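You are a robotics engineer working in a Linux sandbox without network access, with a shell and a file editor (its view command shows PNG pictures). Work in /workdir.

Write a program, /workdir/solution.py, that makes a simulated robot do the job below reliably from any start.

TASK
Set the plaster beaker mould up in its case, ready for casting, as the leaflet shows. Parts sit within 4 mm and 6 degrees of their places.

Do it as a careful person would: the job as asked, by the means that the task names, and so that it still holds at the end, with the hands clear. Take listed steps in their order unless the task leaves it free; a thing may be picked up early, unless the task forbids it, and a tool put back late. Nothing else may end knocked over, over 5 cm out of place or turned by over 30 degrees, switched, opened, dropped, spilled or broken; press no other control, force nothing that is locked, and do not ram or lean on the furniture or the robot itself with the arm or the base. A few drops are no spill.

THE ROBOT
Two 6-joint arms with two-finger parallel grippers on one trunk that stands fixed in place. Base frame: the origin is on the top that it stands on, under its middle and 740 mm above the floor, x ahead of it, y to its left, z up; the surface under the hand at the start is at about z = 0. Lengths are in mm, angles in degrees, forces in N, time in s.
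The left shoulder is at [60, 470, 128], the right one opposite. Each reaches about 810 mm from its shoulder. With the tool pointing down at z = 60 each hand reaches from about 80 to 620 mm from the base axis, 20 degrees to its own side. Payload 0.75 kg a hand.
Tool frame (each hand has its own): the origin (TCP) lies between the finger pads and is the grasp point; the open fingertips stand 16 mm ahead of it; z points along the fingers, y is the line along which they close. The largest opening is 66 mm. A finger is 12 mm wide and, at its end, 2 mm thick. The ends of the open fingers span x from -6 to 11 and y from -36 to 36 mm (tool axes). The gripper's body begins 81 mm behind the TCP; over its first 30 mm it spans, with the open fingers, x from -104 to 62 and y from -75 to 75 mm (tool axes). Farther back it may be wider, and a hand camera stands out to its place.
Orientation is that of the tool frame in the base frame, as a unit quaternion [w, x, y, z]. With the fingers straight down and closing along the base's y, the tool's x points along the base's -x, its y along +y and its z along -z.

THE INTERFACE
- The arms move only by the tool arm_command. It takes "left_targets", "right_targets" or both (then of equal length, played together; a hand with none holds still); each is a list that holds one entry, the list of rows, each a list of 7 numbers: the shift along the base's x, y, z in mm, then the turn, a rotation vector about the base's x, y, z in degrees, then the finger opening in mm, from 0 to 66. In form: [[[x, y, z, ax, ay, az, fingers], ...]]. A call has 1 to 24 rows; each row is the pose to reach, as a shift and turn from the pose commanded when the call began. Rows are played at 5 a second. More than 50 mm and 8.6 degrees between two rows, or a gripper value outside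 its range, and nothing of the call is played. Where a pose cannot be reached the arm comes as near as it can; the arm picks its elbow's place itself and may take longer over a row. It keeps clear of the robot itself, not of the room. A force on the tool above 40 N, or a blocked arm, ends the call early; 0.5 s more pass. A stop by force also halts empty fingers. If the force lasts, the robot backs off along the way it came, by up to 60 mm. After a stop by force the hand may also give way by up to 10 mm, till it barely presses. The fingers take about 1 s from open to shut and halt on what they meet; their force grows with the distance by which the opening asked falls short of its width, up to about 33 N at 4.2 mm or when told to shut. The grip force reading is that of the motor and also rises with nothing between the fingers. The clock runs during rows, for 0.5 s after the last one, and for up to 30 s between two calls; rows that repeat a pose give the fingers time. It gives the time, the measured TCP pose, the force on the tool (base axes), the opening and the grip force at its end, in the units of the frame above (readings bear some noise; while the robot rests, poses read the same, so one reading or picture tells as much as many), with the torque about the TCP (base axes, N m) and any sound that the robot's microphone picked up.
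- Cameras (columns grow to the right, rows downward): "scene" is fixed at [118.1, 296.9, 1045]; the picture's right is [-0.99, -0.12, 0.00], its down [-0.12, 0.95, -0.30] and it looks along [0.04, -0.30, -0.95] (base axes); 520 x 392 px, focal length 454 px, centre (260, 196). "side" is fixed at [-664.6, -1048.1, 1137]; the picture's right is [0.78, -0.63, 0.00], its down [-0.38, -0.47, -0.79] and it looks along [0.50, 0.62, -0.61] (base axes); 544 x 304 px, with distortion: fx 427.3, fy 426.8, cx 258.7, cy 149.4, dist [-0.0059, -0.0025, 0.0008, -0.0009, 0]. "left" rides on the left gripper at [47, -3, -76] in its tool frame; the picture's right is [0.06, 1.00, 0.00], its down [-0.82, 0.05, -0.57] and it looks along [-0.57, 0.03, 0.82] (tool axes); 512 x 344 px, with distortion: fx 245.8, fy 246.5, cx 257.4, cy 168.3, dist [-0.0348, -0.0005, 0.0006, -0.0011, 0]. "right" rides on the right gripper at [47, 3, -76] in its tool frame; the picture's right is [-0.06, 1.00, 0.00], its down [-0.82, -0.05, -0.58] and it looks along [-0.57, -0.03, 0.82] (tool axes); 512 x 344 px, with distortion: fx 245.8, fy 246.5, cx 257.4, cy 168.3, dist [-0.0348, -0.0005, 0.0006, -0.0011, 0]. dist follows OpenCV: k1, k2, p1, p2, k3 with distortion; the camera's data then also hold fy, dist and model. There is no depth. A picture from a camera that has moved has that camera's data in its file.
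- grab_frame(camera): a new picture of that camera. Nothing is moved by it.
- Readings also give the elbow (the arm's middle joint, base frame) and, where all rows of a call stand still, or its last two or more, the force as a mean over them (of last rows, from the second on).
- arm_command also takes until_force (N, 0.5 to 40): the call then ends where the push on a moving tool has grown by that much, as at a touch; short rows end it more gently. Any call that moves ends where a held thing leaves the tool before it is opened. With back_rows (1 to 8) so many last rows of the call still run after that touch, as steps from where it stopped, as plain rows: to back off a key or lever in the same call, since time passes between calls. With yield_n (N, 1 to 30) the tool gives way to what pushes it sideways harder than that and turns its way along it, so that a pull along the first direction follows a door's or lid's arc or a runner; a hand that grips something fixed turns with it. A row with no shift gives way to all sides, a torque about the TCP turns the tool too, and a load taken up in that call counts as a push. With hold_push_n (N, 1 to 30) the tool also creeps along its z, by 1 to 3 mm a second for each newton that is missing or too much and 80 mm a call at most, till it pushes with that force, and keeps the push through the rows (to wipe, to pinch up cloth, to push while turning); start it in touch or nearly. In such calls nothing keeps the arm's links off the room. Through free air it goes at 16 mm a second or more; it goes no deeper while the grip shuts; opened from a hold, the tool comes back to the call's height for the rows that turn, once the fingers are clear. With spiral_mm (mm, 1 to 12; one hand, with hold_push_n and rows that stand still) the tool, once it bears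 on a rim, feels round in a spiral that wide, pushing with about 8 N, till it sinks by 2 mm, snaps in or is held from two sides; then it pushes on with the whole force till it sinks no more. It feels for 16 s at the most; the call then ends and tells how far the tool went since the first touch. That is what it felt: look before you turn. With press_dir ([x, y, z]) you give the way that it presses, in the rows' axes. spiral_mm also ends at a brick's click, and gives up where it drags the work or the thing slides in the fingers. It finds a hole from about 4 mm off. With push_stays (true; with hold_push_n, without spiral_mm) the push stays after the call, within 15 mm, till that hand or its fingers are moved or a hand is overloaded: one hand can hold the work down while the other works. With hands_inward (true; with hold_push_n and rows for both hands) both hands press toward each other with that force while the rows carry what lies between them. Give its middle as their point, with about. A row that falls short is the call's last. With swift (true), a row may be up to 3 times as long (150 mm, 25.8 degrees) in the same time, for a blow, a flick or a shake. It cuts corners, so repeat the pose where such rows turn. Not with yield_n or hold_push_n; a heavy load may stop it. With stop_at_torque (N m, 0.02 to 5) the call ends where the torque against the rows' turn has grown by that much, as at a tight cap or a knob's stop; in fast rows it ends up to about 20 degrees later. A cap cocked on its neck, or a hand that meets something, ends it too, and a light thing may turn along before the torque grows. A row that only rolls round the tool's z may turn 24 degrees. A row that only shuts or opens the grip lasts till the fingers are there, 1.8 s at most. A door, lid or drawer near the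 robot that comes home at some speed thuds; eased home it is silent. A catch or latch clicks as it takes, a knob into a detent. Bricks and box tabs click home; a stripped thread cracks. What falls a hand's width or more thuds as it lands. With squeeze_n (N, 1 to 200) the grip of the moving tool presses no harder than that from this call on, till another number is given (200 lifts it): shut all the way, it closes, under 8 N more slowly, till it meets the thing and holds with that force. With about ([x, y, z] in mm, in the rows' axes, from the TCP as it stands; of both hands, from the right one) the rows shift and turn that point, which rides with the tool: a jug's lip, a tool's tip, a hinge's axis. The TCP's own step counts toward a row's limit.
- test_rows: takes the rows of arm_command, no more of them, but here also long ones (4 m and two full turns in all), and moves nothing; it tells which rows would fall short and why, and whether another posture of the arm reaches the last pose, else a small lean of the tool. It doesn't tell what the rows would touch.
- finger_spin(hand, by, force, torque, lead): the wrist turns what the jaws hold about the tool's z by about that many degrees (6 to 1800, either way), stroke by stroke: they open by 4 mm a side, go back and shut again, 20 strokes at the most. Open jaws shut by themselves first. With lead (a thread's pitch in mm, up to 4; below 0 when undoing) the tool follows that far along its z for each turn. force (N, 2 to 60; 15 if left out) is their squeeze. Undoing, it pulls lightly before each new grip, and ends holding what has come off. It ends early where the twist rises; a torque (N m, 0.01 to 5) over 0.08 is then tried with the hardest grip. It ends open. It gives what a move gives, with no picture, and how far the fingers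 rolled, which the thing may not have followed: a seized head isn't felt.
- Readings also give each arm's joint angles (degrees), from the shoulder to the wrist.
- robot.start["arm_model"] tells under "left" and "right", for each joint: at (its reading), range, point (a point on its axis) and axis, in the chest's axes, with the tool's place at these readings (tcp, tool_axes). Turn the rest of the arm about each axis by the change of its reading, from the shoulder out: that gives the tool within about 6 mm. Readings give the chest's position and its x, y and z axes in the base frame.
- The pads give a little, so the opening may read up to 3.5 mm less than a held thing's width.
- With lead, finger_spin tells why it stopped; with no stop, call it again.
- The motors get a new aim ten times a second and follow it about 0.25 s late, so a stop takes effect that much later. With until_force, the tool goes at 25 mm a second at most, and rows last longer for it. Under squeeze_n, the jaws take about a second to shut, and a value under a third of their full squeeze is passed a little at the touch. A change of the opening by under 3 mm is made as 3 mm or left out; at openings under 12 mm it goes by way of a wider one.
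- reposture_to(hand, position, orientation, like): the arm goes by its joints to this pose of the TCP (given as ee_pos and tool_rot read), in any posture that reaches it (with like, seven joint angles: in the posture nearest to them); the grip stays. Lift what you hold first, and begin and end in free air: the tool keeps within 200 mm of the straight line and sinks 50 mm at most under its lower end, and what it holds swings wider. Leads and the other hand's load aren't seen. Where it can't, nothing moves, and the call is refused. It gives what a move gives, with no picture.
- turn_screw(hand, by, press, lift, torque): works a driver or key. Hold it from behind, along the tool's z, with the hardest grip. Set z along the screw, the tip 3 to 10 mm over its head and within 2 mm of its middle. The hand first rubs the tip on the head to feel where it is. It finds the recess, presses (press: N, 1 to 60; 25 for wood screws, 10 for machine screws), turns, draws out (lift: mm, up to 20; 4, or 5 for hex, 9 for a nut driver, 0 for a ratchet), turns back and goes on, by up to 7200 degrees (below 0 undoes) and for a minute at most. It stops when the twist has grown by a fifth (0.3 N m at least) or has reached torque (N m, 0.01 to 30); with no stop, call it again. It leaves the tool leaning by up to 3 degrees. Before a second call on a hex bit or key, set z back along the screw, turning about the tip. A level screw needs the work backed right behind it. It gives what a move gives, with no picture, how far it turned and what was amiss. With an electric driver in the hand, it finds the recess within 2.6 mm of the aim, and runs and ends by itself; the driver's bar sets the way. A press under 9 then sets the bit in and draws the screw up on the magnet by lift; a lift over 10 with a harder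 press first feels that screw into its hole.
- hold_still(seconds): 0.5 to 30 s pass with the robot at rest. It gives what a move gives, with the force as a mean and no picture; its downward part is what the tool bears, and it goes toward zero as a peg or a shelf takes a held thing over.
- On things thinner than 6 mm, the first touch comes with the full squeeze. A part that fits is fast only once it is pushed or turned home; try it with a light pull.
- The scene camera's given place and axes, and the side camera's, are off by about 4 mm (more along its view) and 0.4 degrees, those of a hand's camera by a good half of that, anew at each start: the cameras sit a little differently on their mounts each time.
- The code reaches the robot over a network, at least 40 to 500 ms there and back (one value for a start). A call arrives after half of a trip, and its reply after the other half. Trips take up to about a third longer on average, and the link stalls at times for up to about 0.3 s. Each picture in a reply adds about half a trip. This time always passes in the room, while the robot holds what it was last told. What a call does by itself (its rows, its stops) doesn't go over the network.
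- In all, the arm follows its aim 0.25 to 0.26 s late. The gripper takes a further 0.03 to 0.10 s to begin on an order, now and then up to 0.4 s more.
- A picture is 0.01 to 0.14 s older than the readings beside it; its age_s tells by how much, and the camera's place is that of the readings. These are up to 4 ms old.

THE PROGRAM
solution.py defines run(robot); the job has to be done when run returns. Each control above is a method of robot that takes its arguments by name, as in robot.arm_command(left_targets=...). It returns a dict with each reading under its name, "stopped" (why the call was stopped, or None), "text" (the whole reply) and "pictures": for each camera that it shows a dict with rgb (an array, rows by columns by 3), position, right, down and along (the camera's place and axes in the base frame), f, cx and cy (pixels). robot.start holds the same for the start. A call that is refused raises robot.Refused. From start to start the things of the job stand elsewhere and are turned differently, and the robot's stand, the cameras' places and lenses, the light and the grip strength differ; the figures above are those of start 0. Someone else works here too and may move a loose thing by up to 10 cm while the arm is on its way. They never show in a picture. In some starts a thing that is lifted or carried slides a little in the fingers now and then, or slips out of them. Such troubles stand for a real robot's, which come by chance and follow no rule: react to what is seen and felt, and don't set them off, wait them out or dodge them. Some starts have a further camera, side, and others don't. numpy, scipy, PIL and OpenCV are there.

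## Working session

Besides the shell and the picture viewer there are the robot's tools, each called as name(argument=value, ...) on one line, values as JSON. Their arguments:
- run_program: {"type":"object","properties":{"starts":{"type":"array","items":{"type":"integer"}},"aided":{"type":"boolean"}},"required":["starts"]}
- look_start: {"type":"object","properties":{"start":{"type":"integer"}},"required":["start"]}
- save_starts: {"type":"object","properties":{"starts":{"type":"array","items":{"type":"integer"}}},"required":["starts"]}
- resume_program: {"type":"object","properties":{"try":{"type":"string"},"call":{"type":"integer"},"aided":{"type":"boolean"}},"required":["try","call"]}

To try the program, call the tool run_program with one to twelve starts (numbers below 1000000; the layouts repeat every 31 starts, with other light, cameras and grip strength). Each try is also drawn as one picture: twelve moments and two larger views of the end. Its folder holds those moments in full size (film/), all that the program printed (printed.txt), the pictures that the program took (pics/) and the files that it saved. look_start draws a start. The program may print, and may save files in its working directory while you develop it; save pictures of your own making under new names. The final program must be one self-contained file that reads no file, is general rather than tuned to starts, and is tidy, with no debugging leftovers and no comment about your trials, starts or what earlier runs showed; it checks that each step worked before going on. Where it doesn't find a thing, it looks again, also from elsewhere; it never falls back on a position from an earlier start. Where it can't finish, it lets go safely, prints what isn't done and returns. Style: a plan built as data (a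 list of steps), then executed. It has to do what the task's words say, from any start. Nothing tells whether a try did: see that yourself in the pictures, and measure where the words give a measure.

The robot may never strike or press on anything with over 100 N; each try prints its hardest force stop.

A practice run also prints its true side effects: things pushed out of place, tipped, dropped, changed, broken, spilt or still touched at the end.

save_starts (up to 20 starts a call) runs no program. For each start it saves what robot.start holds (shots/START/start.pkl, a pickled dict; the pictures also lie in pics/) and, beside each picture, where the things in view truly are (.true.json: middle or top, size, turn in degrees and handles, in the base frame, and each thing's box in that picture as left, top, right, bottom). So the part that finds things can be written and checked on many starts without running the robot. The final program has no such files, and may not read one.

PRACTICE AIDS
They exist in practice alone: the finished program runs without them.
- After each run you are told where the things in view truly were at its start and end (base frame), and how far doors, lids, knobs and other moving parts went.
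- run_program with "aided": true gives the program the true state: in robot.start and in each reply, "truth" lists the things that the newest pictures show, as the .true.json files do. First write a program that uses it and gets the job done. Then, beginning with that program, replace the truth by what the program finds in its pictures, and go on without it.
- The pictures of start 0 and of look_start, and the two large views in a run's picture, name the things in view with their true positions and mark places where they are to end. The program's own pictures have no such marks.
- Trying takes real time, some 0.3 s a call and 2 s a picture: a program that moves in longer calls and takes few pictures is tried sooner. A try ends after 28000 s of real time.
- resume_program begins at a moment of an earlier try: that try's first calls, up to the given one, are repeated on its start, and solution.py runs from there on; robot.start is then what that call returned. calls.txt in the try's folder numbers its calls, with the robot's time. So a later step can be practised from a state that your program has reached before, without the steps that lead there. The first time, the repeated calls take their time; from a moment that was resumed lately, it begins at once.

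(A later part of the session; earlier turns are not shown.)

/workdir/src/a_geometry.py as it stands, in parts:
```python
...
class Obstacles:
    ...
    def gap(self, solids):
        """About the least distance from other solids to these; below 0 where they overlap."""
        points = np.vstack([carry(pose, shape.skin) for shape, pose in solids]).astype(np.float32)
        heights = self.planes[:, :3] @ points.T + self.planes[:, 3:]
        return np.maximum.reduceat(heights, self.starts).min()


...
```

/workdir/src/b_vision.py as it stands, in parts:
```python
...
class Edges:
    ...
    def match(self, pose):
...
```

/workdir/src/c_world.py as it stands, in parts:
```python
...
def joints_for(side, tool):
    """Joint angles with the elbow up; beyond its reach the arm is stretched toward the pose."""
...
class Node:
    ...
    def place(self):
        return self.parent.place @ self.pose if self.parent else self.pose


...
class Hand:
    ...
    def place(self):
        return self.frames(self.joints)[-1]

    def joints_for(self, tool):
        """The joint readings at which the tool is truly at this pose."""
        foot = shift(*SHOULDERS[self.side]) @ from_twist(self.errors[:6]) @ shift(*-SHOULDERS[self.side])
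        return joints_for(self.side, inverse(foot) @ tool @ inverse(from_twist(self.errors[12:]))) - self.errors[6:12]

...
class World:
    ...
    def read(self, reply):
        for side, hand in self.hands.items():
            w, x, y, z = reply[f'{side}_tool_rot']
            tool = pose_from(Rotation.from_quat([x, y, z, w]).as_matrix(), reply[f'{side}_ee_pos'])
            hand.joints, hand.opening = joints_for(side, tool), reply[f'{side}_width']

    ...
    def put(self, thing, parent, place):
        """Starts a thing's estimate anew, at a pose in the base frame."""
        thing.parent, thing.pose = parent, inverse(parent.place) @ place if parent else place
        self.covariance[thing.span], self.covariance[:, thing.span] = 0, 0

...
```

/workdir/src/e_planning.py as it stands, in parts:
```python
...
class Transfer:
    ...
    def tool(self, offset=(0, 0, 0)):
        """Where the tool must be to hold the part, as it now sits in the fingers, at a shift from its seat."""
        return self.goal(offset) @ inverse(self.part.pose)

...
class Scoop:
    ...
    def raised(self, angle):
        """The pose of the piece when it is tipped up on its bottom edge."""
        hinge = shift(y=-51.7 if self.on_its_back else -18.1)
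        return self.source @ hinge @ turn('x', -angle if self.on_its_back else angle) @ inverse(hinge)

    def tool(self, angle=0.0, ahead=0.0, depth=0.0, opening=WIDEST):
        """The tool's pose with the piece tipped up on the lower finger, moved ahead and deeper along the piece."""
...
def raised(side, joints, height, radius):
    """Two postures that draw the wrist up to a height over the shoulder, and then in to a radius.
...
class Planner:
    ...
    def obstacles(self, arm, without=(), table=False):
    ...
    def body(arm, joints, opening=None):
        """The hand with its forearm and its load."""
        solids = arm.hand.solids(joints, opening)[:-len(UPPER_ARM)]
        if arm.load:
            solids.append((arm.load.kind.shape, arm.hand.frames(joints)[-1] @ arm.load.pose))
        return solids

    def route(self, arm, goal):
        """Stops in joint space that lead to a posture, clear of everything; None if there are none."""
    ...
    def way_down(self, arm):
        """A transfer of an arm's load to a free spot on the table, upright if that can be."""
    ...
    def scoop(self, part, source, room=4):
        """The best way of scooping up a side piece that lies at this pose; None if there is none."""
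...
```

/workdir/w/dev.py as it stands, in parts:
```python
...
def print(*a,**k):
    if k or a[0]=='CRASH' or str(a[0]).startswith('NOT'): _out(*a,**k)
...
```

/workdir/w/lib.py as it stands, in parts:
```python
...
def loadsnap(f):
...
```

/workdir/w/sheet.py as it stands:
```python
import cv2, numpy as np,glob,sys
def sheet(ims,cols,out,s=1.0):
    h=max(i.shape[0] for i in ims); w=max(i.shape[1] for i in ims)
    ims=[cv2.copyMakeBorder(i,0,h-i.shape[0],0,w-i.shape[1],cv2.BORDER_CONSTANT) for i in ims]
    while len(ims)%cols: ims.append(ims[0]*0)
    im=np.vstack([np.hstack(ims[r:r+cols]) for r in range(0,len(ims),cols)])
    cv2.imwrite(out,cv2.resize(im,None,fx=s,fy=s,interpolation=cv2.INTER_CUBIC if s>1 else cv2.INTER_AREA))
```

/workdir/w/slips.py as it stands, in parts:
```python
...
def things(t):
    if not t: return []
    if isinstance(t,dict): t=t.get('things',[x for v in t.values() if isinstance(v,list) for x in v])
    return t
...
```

run_program(starts=[72,73,74,75,76,77], aided=true)

```text
start 72: the program ran to its end; ended at 755 s after 259 calls; force stops 0; side effects: none; picture: runs/040_start72/film.png
truly, at the start (base frame, mm): foot piece middle [450.0, -175.0, 13.0], turned -156.0 degrees; side piece middle [302.0, 151.0, 46.0], turned 11.0 degrees; side piece middle [118.0, 81.0, 46.0], turned -26.0 degrees; side piece middle [401.0, 324.0, 46.0], turned 53.0 degrees; side piece middle [490.0, 210.0, 46.0], turned 12.0 degrees; collar half middle [132.0, -94.0, 12.0], turned 59.0 degrees; collar half middle [122.0, -240.0, 12.0], turned 90.0 degrees; mould band middle [390.0, -349.0, 16.0], turned 149.0 degrees; filling cup middle [501.0, 4.0, 25.0], turned -121.0 degrees; mould case middle [339.0, -20.0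, 31.0], turned -90.0 degrees; leaflet middle [672.0, -27.0, 133.0], turned -90.0 degrees
truly, at the end (base frame, mm): foot piece middle [199.0, -134.0, 13.0], turned 6.0 degrees; side piece middle [302.0, 151.0, 46.0], turned 11.0 degrees; side piece middle [118.0, 81.0, 46.0], turned -26.0 degrees; side piece middle [401.0, 324.0, 46.0], turned 53.0 degrees; side piece middle [490.0, 210.0, 46.0], turned 12.0 degrees; collar half middle [132.0, -94.0, 12.0], turned 59.0 degrees; collar half middle [122.0, -240.0, 12.0], turned 90.0 degrees; mould band middle [390.0, -349.0, 16.0], turned 149.0 degrees; filling cup middle [501.0, 4.0, 25.0], turned -121.0 degrees
NOT done: the foot piece into the recess
NOT done: the near side piece into the case
NOT done: the right side piece into the case
NOT done: the far side piece into the case
NOT done: the left side piece into the case
NOT done: the near collar half onto the keys
NOT done: the far collar half onto the keys
NOT done: the band onto the shoulders
NOT done: the filling cup into the collar

start 73: the program ran to its end; ended at 2044 s after 750 calls; force stops 0; side effects: none; picture: runs/040_start73/film.png
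truly, at the start (base frame, mm): foot piece middle [177.0, 115.0, 13.0], turned 33.0 degrees; side piece middle [264.0, 451.0, 46.0], turned 124.0 degrees; side piece middle [355.0, 412.0, 46.0], turned -93.0 degrees; side piece middle [85.0, 293.0, 46.0], turned -132.0 degrees; side piece middle [310.0, 246.0, 46.0], turned 16.0 degrees; collar half middle [118.0, -147.0, 12.0], turned -92.0 degrees; collar half middle [148.0, -255.0, 12.0], turned -178.0 degrees; mould band middle [369.0, -111.0, 16.0], turned -41.0 degrees; filling cup middle [465.0, 281.0, 25.0], turned 35.0 degrees
truly, at the end (base frame, mm): foot piece middle [322.0, 105.0, 33.0], turned -54.0 degrees; side piece middle [320.0, 140.0, 74.0], turned -175.0 degrees; side piece middle [325.0, 69.0, 74.0], turned 5.0 degrees; side piece middle [287.0, 101.0, 74.0], turned -85.0 degrees; side piece middle [359.0, 107.0, 74.0], turned 95.0 degrees; collar half middle [298.0, 103.0, 125.0], turned -85.0 degrees; collar half middle [346.0, 107.0, 125.0], turned 95.0 degrees; mould band middle [323.0, 104.0, 110.0], turned -85.0 degrees; filling cup middle [323.0, 104.0, 148.0], turned -45.0 degrees

start 74: the program ran to its end; ended at 1342 s after 506 calls; force stops 0; side effects: none; picture: runs/040_start74/film.png
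truly, at the start (base frame, mm): foot piece middle [194.0, 183.0, 13.0], turned -30.0 degrees; side piece middle [370.0, 185.0, 46.0], turned -176.0 degrees; side piece middle [375.0, 87.0, 46.0], turned 90.0 degrees; side piece middle [500.0, 8.0, 46.0], turned 85.0 degrees; side piece middle [524.0, 200.0, 46.0], turned -125.0 degrees; collar half middle [151.0, -178.0, 12.0], turned 140.0 degrees; collar half middle [27.0, -208.0, 12.0], turned 154.0 degrees; mould band middle [382.0, -334.0, 16.0], turned -70.0 degrees; filling cup middle [488.0, -162.0, 25.0], turned 155.0 degrees; mould case middle [333.0, -66.0, 31.0], turned -96.0 degrees; leaflet middle [673.0, -59.0, 133.0], turned -96.0 degrees
truly, at the end (base frame, mm): foot piece middle [334.0, -65.0, 33.0], turned -74.0 degrees; side piece middle [329.0, -100.0, 74.0], turned -6.0 degrees; side piece middle [298.0, -61.0, 74.0], turned -96.0 degrees; side piece middle [559.0, -5.0, 26.0], turned 82.0 degrees; side piece middle [580.0, 183.0, 15.0], turned -132.0 degrees; collar half middle [151.0, -178.0, 12.0], turned 140.0 degrees; collar half middle [27.0, -208.0, 12.0], turned 154.0 degrees; mould band middle [382.0, -334.0, 16.0], turned -70.0 degrees; filling cup middle [488.0, -162.0, 25.0], turned 155.0 degrees
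NOT done: the far side piece into the case
NOT done: the left side piece into the case
NOT done: the near collar half onto the keys
NOT done: the far collar half onto the keys
NOT done: the band onto the shoulders
NOT done: the filling cup into the collar

start 75: the program ran to its end; ended at 1398 s after 467 calls; force stops 0; side effects: none; picture: runs/040_start75/film.png
truly, at the start (base frame, mm): foot piece middle [479.0, -27.0, 13.0], turned -52.0 degrees; side piece middle [229.0, 157.0, 46.0], turned 75.0 degrees; side piece middle [133.0, -61.0, 46.0], turned -132.0 degrees; side piece middle [465.0, -143.0, 46.0], turned 139.0 degrees; side piece middle [504.0, 80.0, 46.0], turned -86.0 degrees; collar half middle [44.0, -203.0, 12.0], turned -46.0 degrees; collar half middle [224.0, -478.0, 12.0], turned 166.0 degrees; mould band middle [326.0, -353.0, 16.0], turned 169.0 degrees; filling cup middle [465.0, -388.0, 25.0], turned -171.0 degrees; mould case middle [304.0, -136.0, 31.0], turned -93.0 degrees
truly, at the end (base frame, mm): foot piece middle [304.0, -135.0, 33.0], turned -143.0 degrees; side piece middle [339.0, -137.0, 74.0], turned 88.0 degrees; side piece middle [165.0, -78.0, 15.0], turned -96.0 degrees; side piece middle [268.0, -133.0, 74.0], turned -93.0 degrees; side piece middle [301.0, -171.0, 74.0], turned -3.0 degrees; collar half middle [44.0, -203.0, 12.0], turned -46.0 degrees; collar half middle [224.0, -478.0, 12.0], turned 166.0 degrees; mould band middle [326.0, -353.0, 16.0], turned 169.0 degrees; filling cup middle [465.0, -388.0, 25.0], turned -171.0 degrees
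NOT done: the left side piece into the case
NOT done: the near collar half onto the keys
NOT done: the far collar half onto the keys
NOT done: the band onto the shoulders
NOT done: the filling cup into the collar

start 76: the program ran to its end; ended at 1680 s after 667 calls; force stops 0; side effects: none; picture: runs/040_start76/film.png
truly, at the start (base frame, mm): foot piece middle [325.0, 188.0, 13.0], turned -31.0 degrees; side piece middle [205.0, 151.0, 46.0], turned 104.0 degrees; side piece middle [273.0, 371.0, 46.0], turned 93.0 degrees; side piece middle [443.0, 285.0, 46.0], turned -180.0 degrees; side piece middle [452.0, -12.0, 46.0], turned -126.0 degrees; collar half middle [210.0, -169.0, 12.0], turned -94.0 degrees; collar half middle [20.0, -286.0, 12.0], turned 24.0 degrees; mould band middle [328.0, -236.0, 16.0], turned 68.0 degrees; filling cup middle [468.0, 149.0, 25.0], turned -144.0 degrees; mould case middle [275.0, -16.0, 31.0], turned -92.0 degrees; leaflet middle [616.0, -65.0, 133.0], turned -91.0 degrees
truly, at the end (base frame, mm): foot piece middle [275.0, -16.0, 33.0], turned -125.0 degrees; side piece middle [310.0, -19.0, 74.0], turned 88.0 degrees; side piece middle [275.0, 19.0, 74.0], turned 178.0 degrees; side piece middle [239.0, -16.0, 74.0], turned -92.0 degrees; side piece middle [273.0, -52.0, 74.0], turned -2.0 degrees; collar half middle [251.0, -16.0, 125.0], turned -92.0 degrees; collar half middle [298.0, -17.0, 125.0], turned 88.0 degrees; mould band middle [275.0, -16.0, 110.0], turned -92.0 degrees; filling cup middle [275.0, -16.0, 148.0], turned -148.0 degrees

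start 77: the program ran to its end; ended at 1302 s after 435 calls; force stops 0; side effects: none; picture: runs/040_start77/film.png
truly, at the start (base frame, mm): foot piece middle [129.0, 124.0, 13.0], turned -42.0 degrees; side piece middle [280.0, 178.0, 46.0], turned 36.0 degrees; side piece middle [380.0, 329.0, 46.0], turned -158.0 degrees; side piece middle [359.0, 84.0, 46.0], turned -7.0 degrees; side piece middle [481.0, 228.0, 46.0], turned 75.0 degrees; collar half middle [223.0, -208.0, 12.0], turned -101.0 degrees; collar half middle [299.0, -392.0, 12.0], turned -160.0 degrees; mould band middle [453.0, -402.0, 16.0], turned 64.0 degrees; filling cup middle [473.0, -117.0, 25.0], turned -12.0 degrees; mould case middle [316.0, -42.0, 31.0], turned -93.0 degrees; leaflet middle [648.0, -44.0, 133.0], turned -97.0 degrees
truly, at the end (base frame, mm): foot piece middle [316.0, -42.0, 33.0], turned -15.0 degrees; side piece middle [151.0, -55.0, 17.0], turned 40.0 degrees; side piece middle [280.0, -39.0, 74.0], turned -93.0 degrees; side piece middle [77.0, 103.0, 15.0], turned 56.0 degrees; side piece middle [314.0, -77.0, 74.0], turned -3.0 degrees; collar half middle [223.0, -208.0, 12.0], turned -101.0 degrees; collar half middle [299.0, -392.0, 12.0], turned -160.0 degrees; mould band middle [453.0, -402.0, 16.0], turned 64.0 degrees; filling cup middle [473.0, -117.0, 25.0], turned -12.0 degrees; mould case middle [316.0, -42.0, 31.0], turned -93.0 degrees
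NOT done: the far side piece into the case
NOT done: the left side piece into the case
NOT done: the near collar half onto the keys
NOT done: the far collar half onto the keys
NOT done: the band onto the shoulders
NOT done: the filling cup into the collar
```

```bash
cd /workdir && cp w/final_038.py solution.py; for d in runs/040_*; do echo == $d; grep "NOTE\|SETBACK\|CRASH\|END" $d/log.txt | grep -v "SETBACK dropped" | sed 's/\.0//g; s/  */ /g' | cut -c1-200; done
```

```text
== runs/040_start72
 47 133 NOTE DROP foot piece 5 [450.2, -174.7, 128.6] []
 62 175 NOTE closely 9s foot 4 [ 452 -181] True ['2.16/0.74 [ 451 -182 16] 12 -95 1', '1.99/0.70 [ 450 -182 18] 161 -2 1'] TRUE [([450, -175, 13], 0, -151)]
 64 193 NOTE turning 1s right 49 12 [ 451.1 -182.2 15.8] slants 12 0 [ 410 -180 0]
 67 201 SETBACK the foot piece is not where it was
 84 243 NOTE DROP foot piece 4 [413.7, -238.4, 127.6] [('foot', [337, -215, 13], 180)]
192 532 SETBACK the foot piece does not go into its place
213 587 SETBACK the foot piece is the other way up
220 614 NOTE turning 6s right 49 180 [ 200.2 -150.2 13] slants 45 45 [ 213 -210 25.2]
234 652 NOTE DROP foot piece 7 [202.2, -152.7, 186] [('foot', [199, -134, 13], 180)]
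249 699 NOTE closely 12s foot 4 [ 200 -145] True ['2.14/0.75 [ 200 -140 13] 180 2 0', '26/0.65 [ 200 -140 13] 0 -1 0'] TRUE [([199, -134, 13], 180, 6)]
251 719 NOTE turning 9s right 49 180 [ 199.8 -139.9 13] slants 30 60 [ 213 -240 25.2]
256 742 SETBACK the foot piece is the other way up
259 755 END
== runs/040_start73
 36 109 SETBACK the foot piece is not where it was
 50 154 NOTE closely 19s foot 4 [ 184 169] True ['2.38/0.81 [ 183 170 13] 0 -1 0'] TRUE [([187, 169, 13], 0, 32)]
102 302 NOTE DROP side piece 5 [267.7, 457.7, 178.7] []
118 352 NOTE closely 19s side 4 [ 302 452] True ['2.34/0.81 [ 267 451 45] 0 124 0', '1.11/0.44 [ 257 450 52] 12 124 1'] TRUE [([269, 451, 46], 0, 124), ([355, 412, 46], 0, -93)]
131 402 SETBACK stopped in row 14 (left hand): the held thing left the tool; the commanded pose is now the measured one
145 447 NOTE closely 21s side 4 [ 189 290] True ['2.54/0.90 [ 189 291 14] 93 98 0', '1.42/0.50 [ 195 290 19] 88 -83 1'] TRUE [([85, 293, 46], 0, -132), ([192, 290, 15], 94, 98)]
203 598 NOTE DROP side piece 5 [277.8, 454.1, 224.9] [('side', [234, 423, 15], 94), ('side', [192, 290, 15], 94)]
217 643 NOTE closely 26s side 4 [ 231 423] True ['2.61/0.94 [ 231 423 14] 93 138 0'] TRUE [([234, 423, 15], 94, 138), ([355, 412, 46], 0, -93)]
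258 769 NOTE scoop left 93 45 8 180 [ 188.6 290.3 14.1]
307 894 NOTE DROP side piece 7 [117.9, -3, 228.1] [('side', [234, 423, 15], 94), ('side', [69, 55, 21], 92)]
322 938 NOTE closely 23s side 4 [ 68 56] True ['2.55/0.95 [ 65 56 21] 91 44 1', '1.77/0.64 [ 65 56 14] 93 43 0'] TRUE [([69, 55, 21], 92, 44)]
326 973 NOTE scoop left 91 38 -8 0 [ 65.5 55.6 21.3]
408 1201 NOTE scoop left 93 45 16 180 [ 231.5 422.9 14.1]
641 1745 NOTE DROP filling cup 5 [470.9, 277.8, 212.4] []
654 1780 NOTE closely 11s fill 4 [ 479 263] True ['2.41/0.90 [ 468 274 25] 0 -2 0', '1.47/0.54 [ 470 278 29] 17 -39 1'] TRUE [([471, 275, 25], 0, 33)]
668 1824 NOTE DROP filling cup 8 [470.6, 273.6, 229.6] []
681 1859 NOTE closely 13s fill 4 [ 483 270] True ['2.41/0.90 [ 472 270 25] 0 -1 0', '1.46/0.55 [ 473 266 29] 15 -146 1'] TRUE [([475, 272, 25], 0, 39)]
699 1909 NOTE DROP filling cup 6 [477.6, 274.1, 223.9] []
713 1945 NOTE closely 10s fill 4 [ 488 260] True ['2.41/0.90 [ 479 267 25] 0 -0 0', '1.47/0.54 [ 478 263 29] 17 -175 1'] TRUE [([482, 268, 25], 0, 39)]
750 2044 END
== runs/040_start74
 46 122 NOTE DROP foot piece 5 [202.8, 188.2, 139] [('foot', [250, 103, 13], 180)]
 67 173 NOTE DROP foot piece 11 [254.6, 73.5, 134.5] [('foot', [224, 79, 13], 180)]
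180 446 SETBACK the foot piece does not go into its place
188 476 SETBACK stopped in row 21 (right hand): the held thing left the tool; the commanded pose is now the measured one
202 524 NOTE closely 12s foot 4 [147 -9] True ['2.39/0.85 [147 -9 13] 180 2 0', '2.25/0.73 [146 -9 13] 0 4 0'] TRUE [([132, -10, 13], 180, 112)]
205 545 NOTE turning 11s left 49 180 [146.7 -8.7 13] slants 45 45 [ 160.8 20.8 25.2]
241 645 NOTE turning 4s left 49 90 [ 169.9 30 25.2] slants 45 45 [ 170 30 0]
276 733 SETBACK the foot piece is not where it was
334 871 NOTE DROP side piece 6 [511.9, 212.4, 244.5] [('side', [580, 183, 15], 94)]
351 920 NOTE closely 22s side 4 [ 595 182] True ['2.54/0.89 [ 596 182 14] 93 -133 0', '1.32/0.42 [ 591 187 14] 93 47 0'] TRUE [([580, 183, 15], 94, -132)]
484 1268 NOTE DROP side piece 5 [503.1, 21.1, 247.6] [('side', [559, -5, 26], 78), ('side', [580, 183, 15], 94)]
499 1314 NOTE closely 15s side 3 [551 -28] True ['2.23/0.80 [574 -8 27] 77 81 1', '1.17/0.43 [575 -7 14] 93 -98 0'] TRUE [([559, -5, 26], 78, 82)]
501 1337 NOTE shove 0s [ 595.7 181.8 14] -133 None
501 1337 NOTE shove 0s [574.4 -7.7 27.3] 81 None
501 1337 SETBACK no hand can get at the side piece
502 1337 NOTE shove 0s [ 595.7 181.6 14] -133 None
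502 1337 NOTE shove 0s [573.4 -6.5 27.3] 81 None
502 1337 SETBACK no hand can get at the side piece
503 1337 NOTE shove 0s [ 595.7 181.6 14] -133 None
503 1337 NOTE shove 0s [573.3 -6.4 27.4] 81 None
503 1337 SETBACK no hand can get at the side piece
504 1337 NOTE shove 0s [ 595.7 181.6 14] -133 None
504 1337 NOTE shove 0s [573.3 -6.4 27.5] 81 None
504 1337 SETBACK no hand can get at the side piece
505 1337 NOTE shove 0s [ 595.7 181.6 14] -133 None
505 1337 NOTE shove 0s [573.2 -6.4 27.5] 81 None
505 1337 SETBACK no hand can get at the side piece
506 1337 NOTE shove 0s [ 595.7 181.5 14] -133 None
506 1337 NOTE shove 0s [573.2 -6.4 27.6] 81 None
506 1337 SETBACK no hand can get at the side piece
506 1337 END
== runs/040_start75
117 320 NOTE DROP side piece 5 [122.8, -57.9, 224.9] [('side', [165, -78, 15], 94)]
132 372 NOTE closely 21s side 4 [172 -81] True ['2.54/0.92 [172 -81 14] 93 -96 0', '1.59/0.54 [164 -80 14] 93 84 0'] TRUE [([165, -78, 15], 94, -96), ([269, -133, 74], 0, -93)]
147 429 NOTE DROP side piece 5 [233.3, 148.1, 128.4] [('side', [162, 174, 15], 94), ('side', [165, -78, 15], 94)]
163 486 NOTE closely 22s side 4 [ 168 171] True ['2.56/0.92 [ 169 171 14] 93 75 0', '1.51/0.51 [ 166 170 17] 90 -105 0'] TRUE [([162, 174, 15], 94, 75)]
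240 712 NOTE scoop left 93 45 0 0 [ 168 171.4 14]
293 861 NOTE DROP side piece 5 [276, 4.3, 253.8] [('side', [318, 86, 17], 90), ('side', [165, -78, 15], 94)]
308 913 NOTE closely 24s side 4 [ 326 85] True ['2.40/0.82 [ 325 84 17] 90 166 0', '1.64/0.53 [ 324 77 17] 90 -12 0'] TRUE [([318, 86, 17], 90, 166)]
311 948 NOTE scoop left 90 38 0 180 [ 325.5 84.5 16.8]
358 1074 NOTE DROP side piece 7 [278.5, 0.9, 280.4] [('side', [323, 97, 17], 90), ('side', [165, -78, 15], 94)]
373 1125 NOTE closely 23s side 4 [ 326 93] True ['2.41/0.83 [ 330 94 17] 90 178 0', '1.69/0.56 [ 330 88 17] 90 -2 0'] TRUE [([323, 97, 17], 90, 178)]
377 1162 NOTE scoop left 90 55 0 180 [ 330.1 94.7 16.8]
461 1382 NOTE shove 2s [172.4 -80.4 14.1] -96 None
461 1382 SETBACK no hand can get at the side piece
462 1382 NOTE shove 2s [172.4 -80.4 14.1] -96 None
462 1382 SETBACK no hand can get at the side piece
463 1382 NOTE shove 2s [172.4 -80.4 14.1] -96 None
463 1382 SETBACK no hand can get at the side piece
464 1382 NOTE shove 2s [172.4 -80.4 14.1] -96 None
464 1382 SETBACK no hand can get at the side piece
465 1382 NOTE shove 2s [172.4 -80.4 14.1] -96 None
465 1382 SETBACK no hand can get at the side piece
466 1382 NOTE shove 2s [172.4 -80.4 14.1] -96 None
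466 1382 SETBACK no hand can get at the side piece
467 1382 NOTE shove 2s [172.4 -80.4 14.1] -96 None
467 1382 SETBACK no hand can get at the side piece
467 1382 END
== runs/040_start76
169 402 NOTE DROP side piece 11 [384.6, 149.5, 167.8] [('side', [278, 243, 15], 94)]
185 446 NOTE closely 23s side 4 [ 276 242] True ['2.51/0.89 [ 277 242 14] 93 99 0', '1.45/0.49 [ 276 240 17] 90 -81 0'] TRUE [([205, 151, 46], 0, 104), ([278, 243, 15], 94, 99)]
228 570 NOTE scoop left 93 45 0 0 [ 276.6 241.9 14]
325 824 NOTE DROP collar half 6 [199.2, -143.2, 147.1] []
333 846 SETBACK the collar half is not where it was
345 884 NOTE closely 36s coll 4 [ 117 -205] True ['2.36/0.82 [ 117 -205 12] 0 -90 0', '2.26/0.82 [ 117 -205 12] 180 90 0'] TRUE [([119, -204, 12], 0, -90), ([20, -286, 12], 0, 24)]
430 1091 NOTE DROP band 11 [307.3, -270.1, 231.2] []
487 1215 NOTE DROP filling cup 5 [468.2, 148.9, 215.8] []
501 1254 NOTE closely 8s fill 3 [ 488 24] True ['2.12/0.82 [ 488 24 25] 180 -4 0', '1.24/0.43 [ 487 24 26] 84 -146 0'] TRUE []
505 1275 NOTE turning 1s left 54 180 [ 487.3 23.6 25] slants 45 51 [ 410 205.4 23.7]
517 1303 NOTE DROP filling cup 8 [477.6, 33.6, 181.8] [('fill', [461, 1, 25], 180)]
532 1346 NOTE closely 7s fill 3 [ 459 0] True ['2.12/0.81 [ 460 1 25] 180 -1 0', '1.19/0.40 [ 460 1 26] 84 -152 0'] TRUE [([461, 1, 25], 180, 154)]
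536 1366 NOTE turning 1s right 54 180 [ 459.4 0.2 25] slants 45 51 [ 410 -205.4 23.7]
570 1445 NOTE turning 0s right 54 84 [ 412.7 -180.3 26.1] slants 24 60 [ 410 -180 0]
616 1542 NOTE DROP filling cup 6 [415.6, -182.7, 224.3] []
630 1578 NOTE closely 11s fill 4 [ 427 -178] True ['2.41/0.90 [ 418 -173 25] 0 -2 0', '1.48/0.54 [ 421 -170 29] 16 -38 1'] TRUE [([422, -172, 25], 0, 33)]
667 1680 END
== runs/040_start77
140 346 NOTE DROP side piece 4 [289, 175.1, 213] [('side', [243, 233, 15], 94)]
155 391 NOTE closely 20s side 4 [ 246 240] True ['2.63/0.94 [ 247 240 14] 93 32 0', '1.51/0.56 [ 251 237 19] 88 -148 1'] TRUE [([243, 233, 15], 94, 32)]
246 640 NOTE DROP side piece 6 [345.8, 96.5, 181.7] [('side', [240, 239, 15], 94), ('side', [308, 175, 15], 94)]
262 690 NOTE closely 23s side 4 [ 320 167] True ['2.60/0.92 [ 311 182 14] 93 34 0', '1.52/0.54 [ 310 182 27] 87 -146 1'] TRUE [([240, 239, 15], 94, 31), ([308, 175, 15], 94, 34)]
264 724 NOTE scoop left 93 55 8 0 [ 246 239.9 14.1]
309 854 NOTE closely 24s side 4 [ 336 152] True ['2.61/0.93 [ 336 152 14] 93 37 0', '1.66/0.60 [ 337 153 25] 89 -143 1'] TRUE [([333, 145, 15], 94, 36)]
327 923 NOTE DROP side piece 4 [103.9, -11.1, 214] [('side', [151, -55, 17], 90), ('side', [333, 145, 15], 94)]
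342 971 NOTE closely 24s side 4 [156 -49] True ['2.35/0.82 [156 -50 17] 90 40 0', '1.55/0.48 [151 -44 17] 90 -137 0'] TRUE [([151, -55, 17], 90, 40), ([280, -39, 74], 0, -93)]
345 1002 NOTE scoop left 93 55 16 0 [ 336.7 151.7 14.1]
394 1129 NOTE DROP side piece 6 [107.7, 39.1, 270.5] [('side', [151, -55, 17], 90), ('side', [70, 107, 15], 94)]
411 1184 NOTE closely 24s side 4 [ 74 113] True ['2.60/0.94 [ 73 113 14] 93 56 0', '1.51/0.54 [ 72 112 31] 97 -123 1'] TRUE [([70, 107, 15], 94, 55)]
415 1221 NOTE scoop left 93 45 0 0 [ 73.5 113.3 14.1]
429 1268 SETBACK the left arm has no clear way
430 1273 SETBACK the left arm has no clear way
431 1276 SETBACK the left arm has no clear way
431 1276 SETBACK the left arm has no clear way
431 1276 SETBACK the left arm has no clear way
431 1276 SETBACK the left arm has no clear way
431 1276 SETBACK the left arm has no clear way
431 1276 SETBACK the left arm has no clear way
431 1276 SETBACK the left arm has no clear way
431 1276 SETBACK the left arm has no clear way
431 1276 SETBACK the left arm has no clear way
435 1302 END
```

```bash
cd /workdir && python - <<'E'
exec(open('/workdir/w/lib.py').read())
ims=[]
for s in (74,75,77):
    im=cv2.imread(sorted(glob.glob('runs/040_start%d/film/*.png'%s))[-1]); ims.append(cv2.resize(im,(512,386)))
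import re
for s,lo,hi in ((72,84,104),(72,250,257)):
    for l in open('runs/040_start%d/log.txt'%s):
        m=re.match(r'\s*(\d+)\s+\d+\s+pic(\d+) (left|right)',l)
        if m and lo<int(m[1])<hi and 'chg' in l and len(ims)<(5 if lo==84 else 6): print(l[:150].rstrip()); ims.append(cv2.resize(cv2.imread('runs/040_start%d/ov%03d.jpg'%(s,int(m[2])))[0:420,230:790],(512,386)))
sheet(ims,3,'w/a.png',1)
E
tail -42 runs/040_start77/log.txt | grep -v "SETBACK\|trim" | head -16 | cut -c1-170
```

```text
 92  268   pic30 right 0.2s ca1:92/33/40? fo4:181/68/85 | chg [ 0.6 -0.1 -0.0  0.0  0.0 -0.1] err [ 1.5 -0.3  0.1  0.0] tilt 180
 94  271   pic31 right 0.2s ca1:47/20/8! fo4:180/52/83 | chg [ 0.2 -0.3 -0.0 -0.0 -0.0 -0.1] err [ 1.7 -0.6  0.0  0.0] tilt 180
254  739   pic332 right 0.3s ca1:52/67/9 fo4:183/92/100 | chg [ 0.6 -0.1 -0.0 -0.0  0.0 -0.0] err [ 0.7  0.1 -0.2  0.0] tilt 180
395 1130 STEP the far side piece into the case
396 1132   fingers 43.3 -> 43.4 0.2
400 1146   pic145 scene 0.1s ca1:166/84/91
400 1146   find 4.4s missing [] leaflet [650.6 -27.3 -95.2] []
400 1146   pic146 scene 0.1s ca1:166/85/91
403 1161   pic147 left 0.1s ca1:59/69/50
405 1166   pic148 left 0.1s ca1:42/91/92
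409 1179   pic149 left 0.0s 
411 1184   pic150 left 0.0s 
411 1184 NOTE closely 24s side 4 [  74  113] True ['2.60/0.94 [  73  113   14] 93 56 0', '1.51/0.54 [  72  112   31] 97 -123 1'] TRUE [([70.0, 107.0, 15.0], 94, 55.0)]
415 1221   pic151 scene 0.1s ca1:166/83/91
415 1221 NOTE scoop left 93 45 0 0 [  73.5  113.3   14.1]
419 1236   pic152 left 0.3s ca1:62/82/22 si6:195/96/99 | chg [ 0.1  0.0 -0.4  0.0 -0.2 -0.0] err [-0.3  0.5 -0.2  0.3] tilt 94
420 1240   slide miss [ 0.7 -0.2 -2.5  0.1 -0.3  0.2] F [ 3.4  6.4  2.1] w 65.5
421 1242   slide miss [ 0.8  0.3 -2.5  0.1 -0.1  0.1] F [-1.8  2.9  4.7] w 65.4
425 1259   fingers 42 -> 41.9 0.2
```

View /workdir/w/a.png

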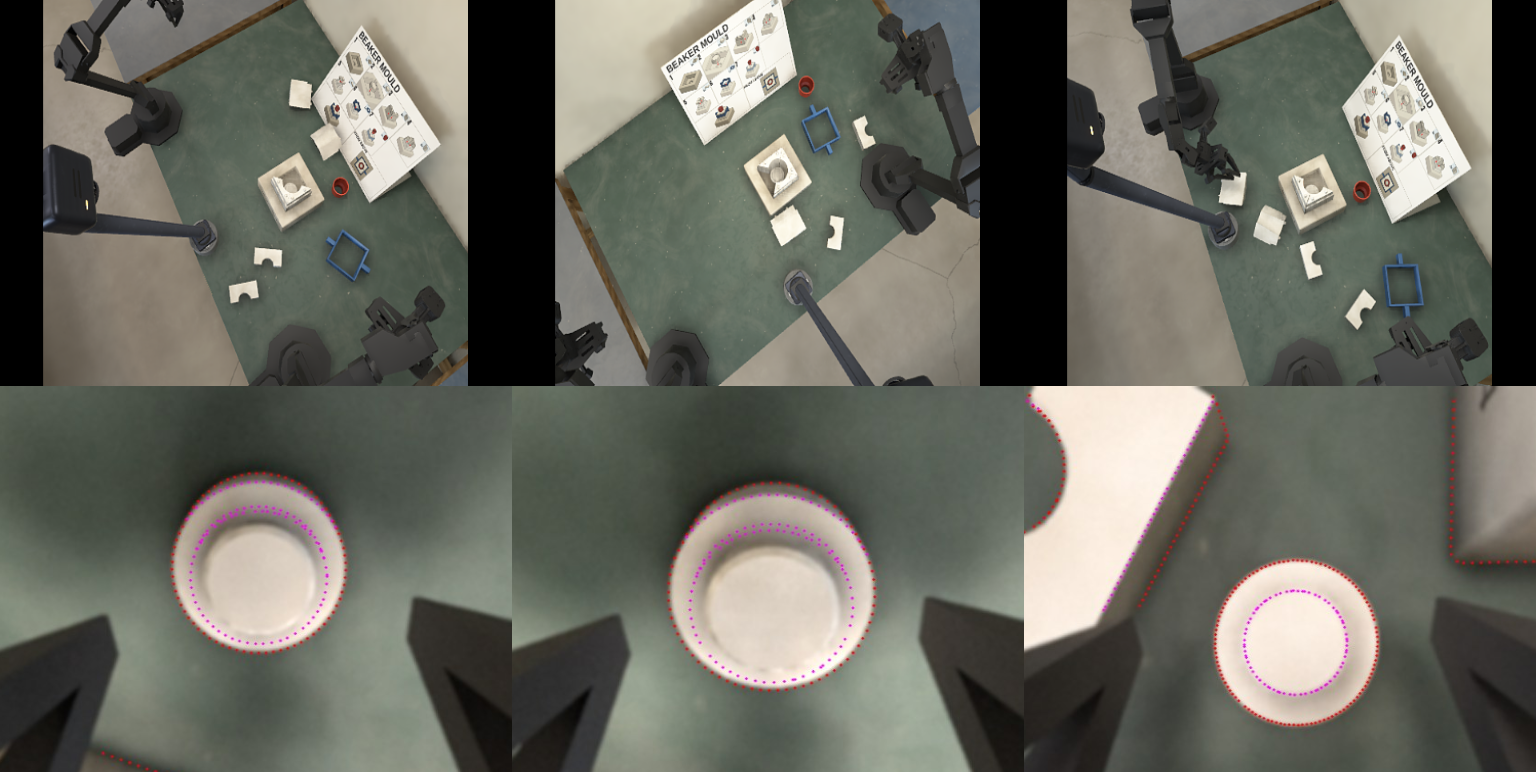

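```bash
cd /workdir && tail -27 runs/040_start77/log.txt | grep -v "SETBACK\|trim\|STEP" | head -8 | cut -c1-170; cat > w/t64.py <<'E'
exec(open('/workdir/w/lib.py').read())
J=loadsnap(sorted(glob.glob('runs/040_start77/snap*.pkl'))[-1]); W=J.world; P=J.planner; A=J.arms[0]
st,rec=pickle.load(open('runs/040_start77/rec.pkl','rb'))
t=W.things[6]; sc=P.scoop(t,t.place); W.read(rec[427][2]); A.load,A.width=t,22.5; W.put(t,A.hand,A.hand.place@sc.held)
t0=time.time(); tr=P.way_down(A); goal=A.hand.joints_for(tr.tool((0,0,45))); print(A.hand.joints,goal,tr.seat[:3,3],time.time()-t0)
t0=time.time(); r=P.route(A,goal); print(r and np.array(r),time.time()-t0)
ob=P.obstacles(A,table=True)
if not r:
  for rad,h in ((600,200),(600,400),(380,300)):
    up,down=(raised('left',j,h,rad) for j in (A.hand.joints,goal)); s=[A.hand.joints,*up,*down[::-1],goal]
    print(rad,h,[[int(ob.gap(P.body(A,j))) for j in np.linspace(a,b,6)] for a,b in zip(s,s[1:])])
E
python w/t64.py
```

```text
421 1242   slide miss [ 0.8  0.3 -2.5  0.1 -0.1  0.1] F [-1.8  2.9  4.7] w 65.4
425 1259   fingers 42 -> 41.9 0.2
426 1263   slide miss [ 0.4 -0.0 -0.5 -0.0 -0.1 -0.2] F [ 0.0  1.5 -0.6] w 41.9
427 1265   fingers 0 -> 22.3 32.1
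428 1268   slide miss [-0.6 -0.5  4.2 -0.6 -0.3 -0.1] F [-1.2 -4.3 -3.1] w 22.3
429 1268   pic153 left 0.3s ca1:71/59/37 si6:288/87/95 | chg [-0.2 -0.5 -0.5 -0.5 -0.3  0.8] err [-0.6 -1.3  0.4 -0.6] tilt 48
430 1273   slide miss [-0.5 -0.9  1.8 -0.1 -0.1 -0.4] F [-0.6 -1.9 -2.4] w 22.3
431 1276   slide miss [ 0.2 -0.2  1.5 -0.3 -0.1 -0.1] F [-1.6 -1.9 -1.9] w 22.3
[-106.4    3.4  128.1   63.1   53.7  153.7] [ -82.3   14.8   92.3   -0.    74.4 -128.9] [85.3 84.7  0. ] 0.4793741703033447
None 1.678748369216919
600 200 [[26, 34, 40, 42, 45, 47], [47, 47, 47, 47, 47, 47], [47, 34, 6, 30, 31, 37], [37, 37, 37, 37, 37, 37], [37, 37, 37, 37, 37, 37]]
600 400 [[26, 15, 0, 31, 71, 102], [102, 102, 102, 102, 102, 102], [102, 94, 89, 99, 113, 120], [120, 120, 120, 120, 120, 120], [120, 107, 92, 71, 39, 37]]
380 300 [[26, 23, 25, 37, 45, 65], [65, 65, 65, 65, 65, 65], [65, 71, 80, 88, 90, 78], [78, 79, 80, 81, 82, 83], [83, 75, 52, 38, 37, 37]]
```

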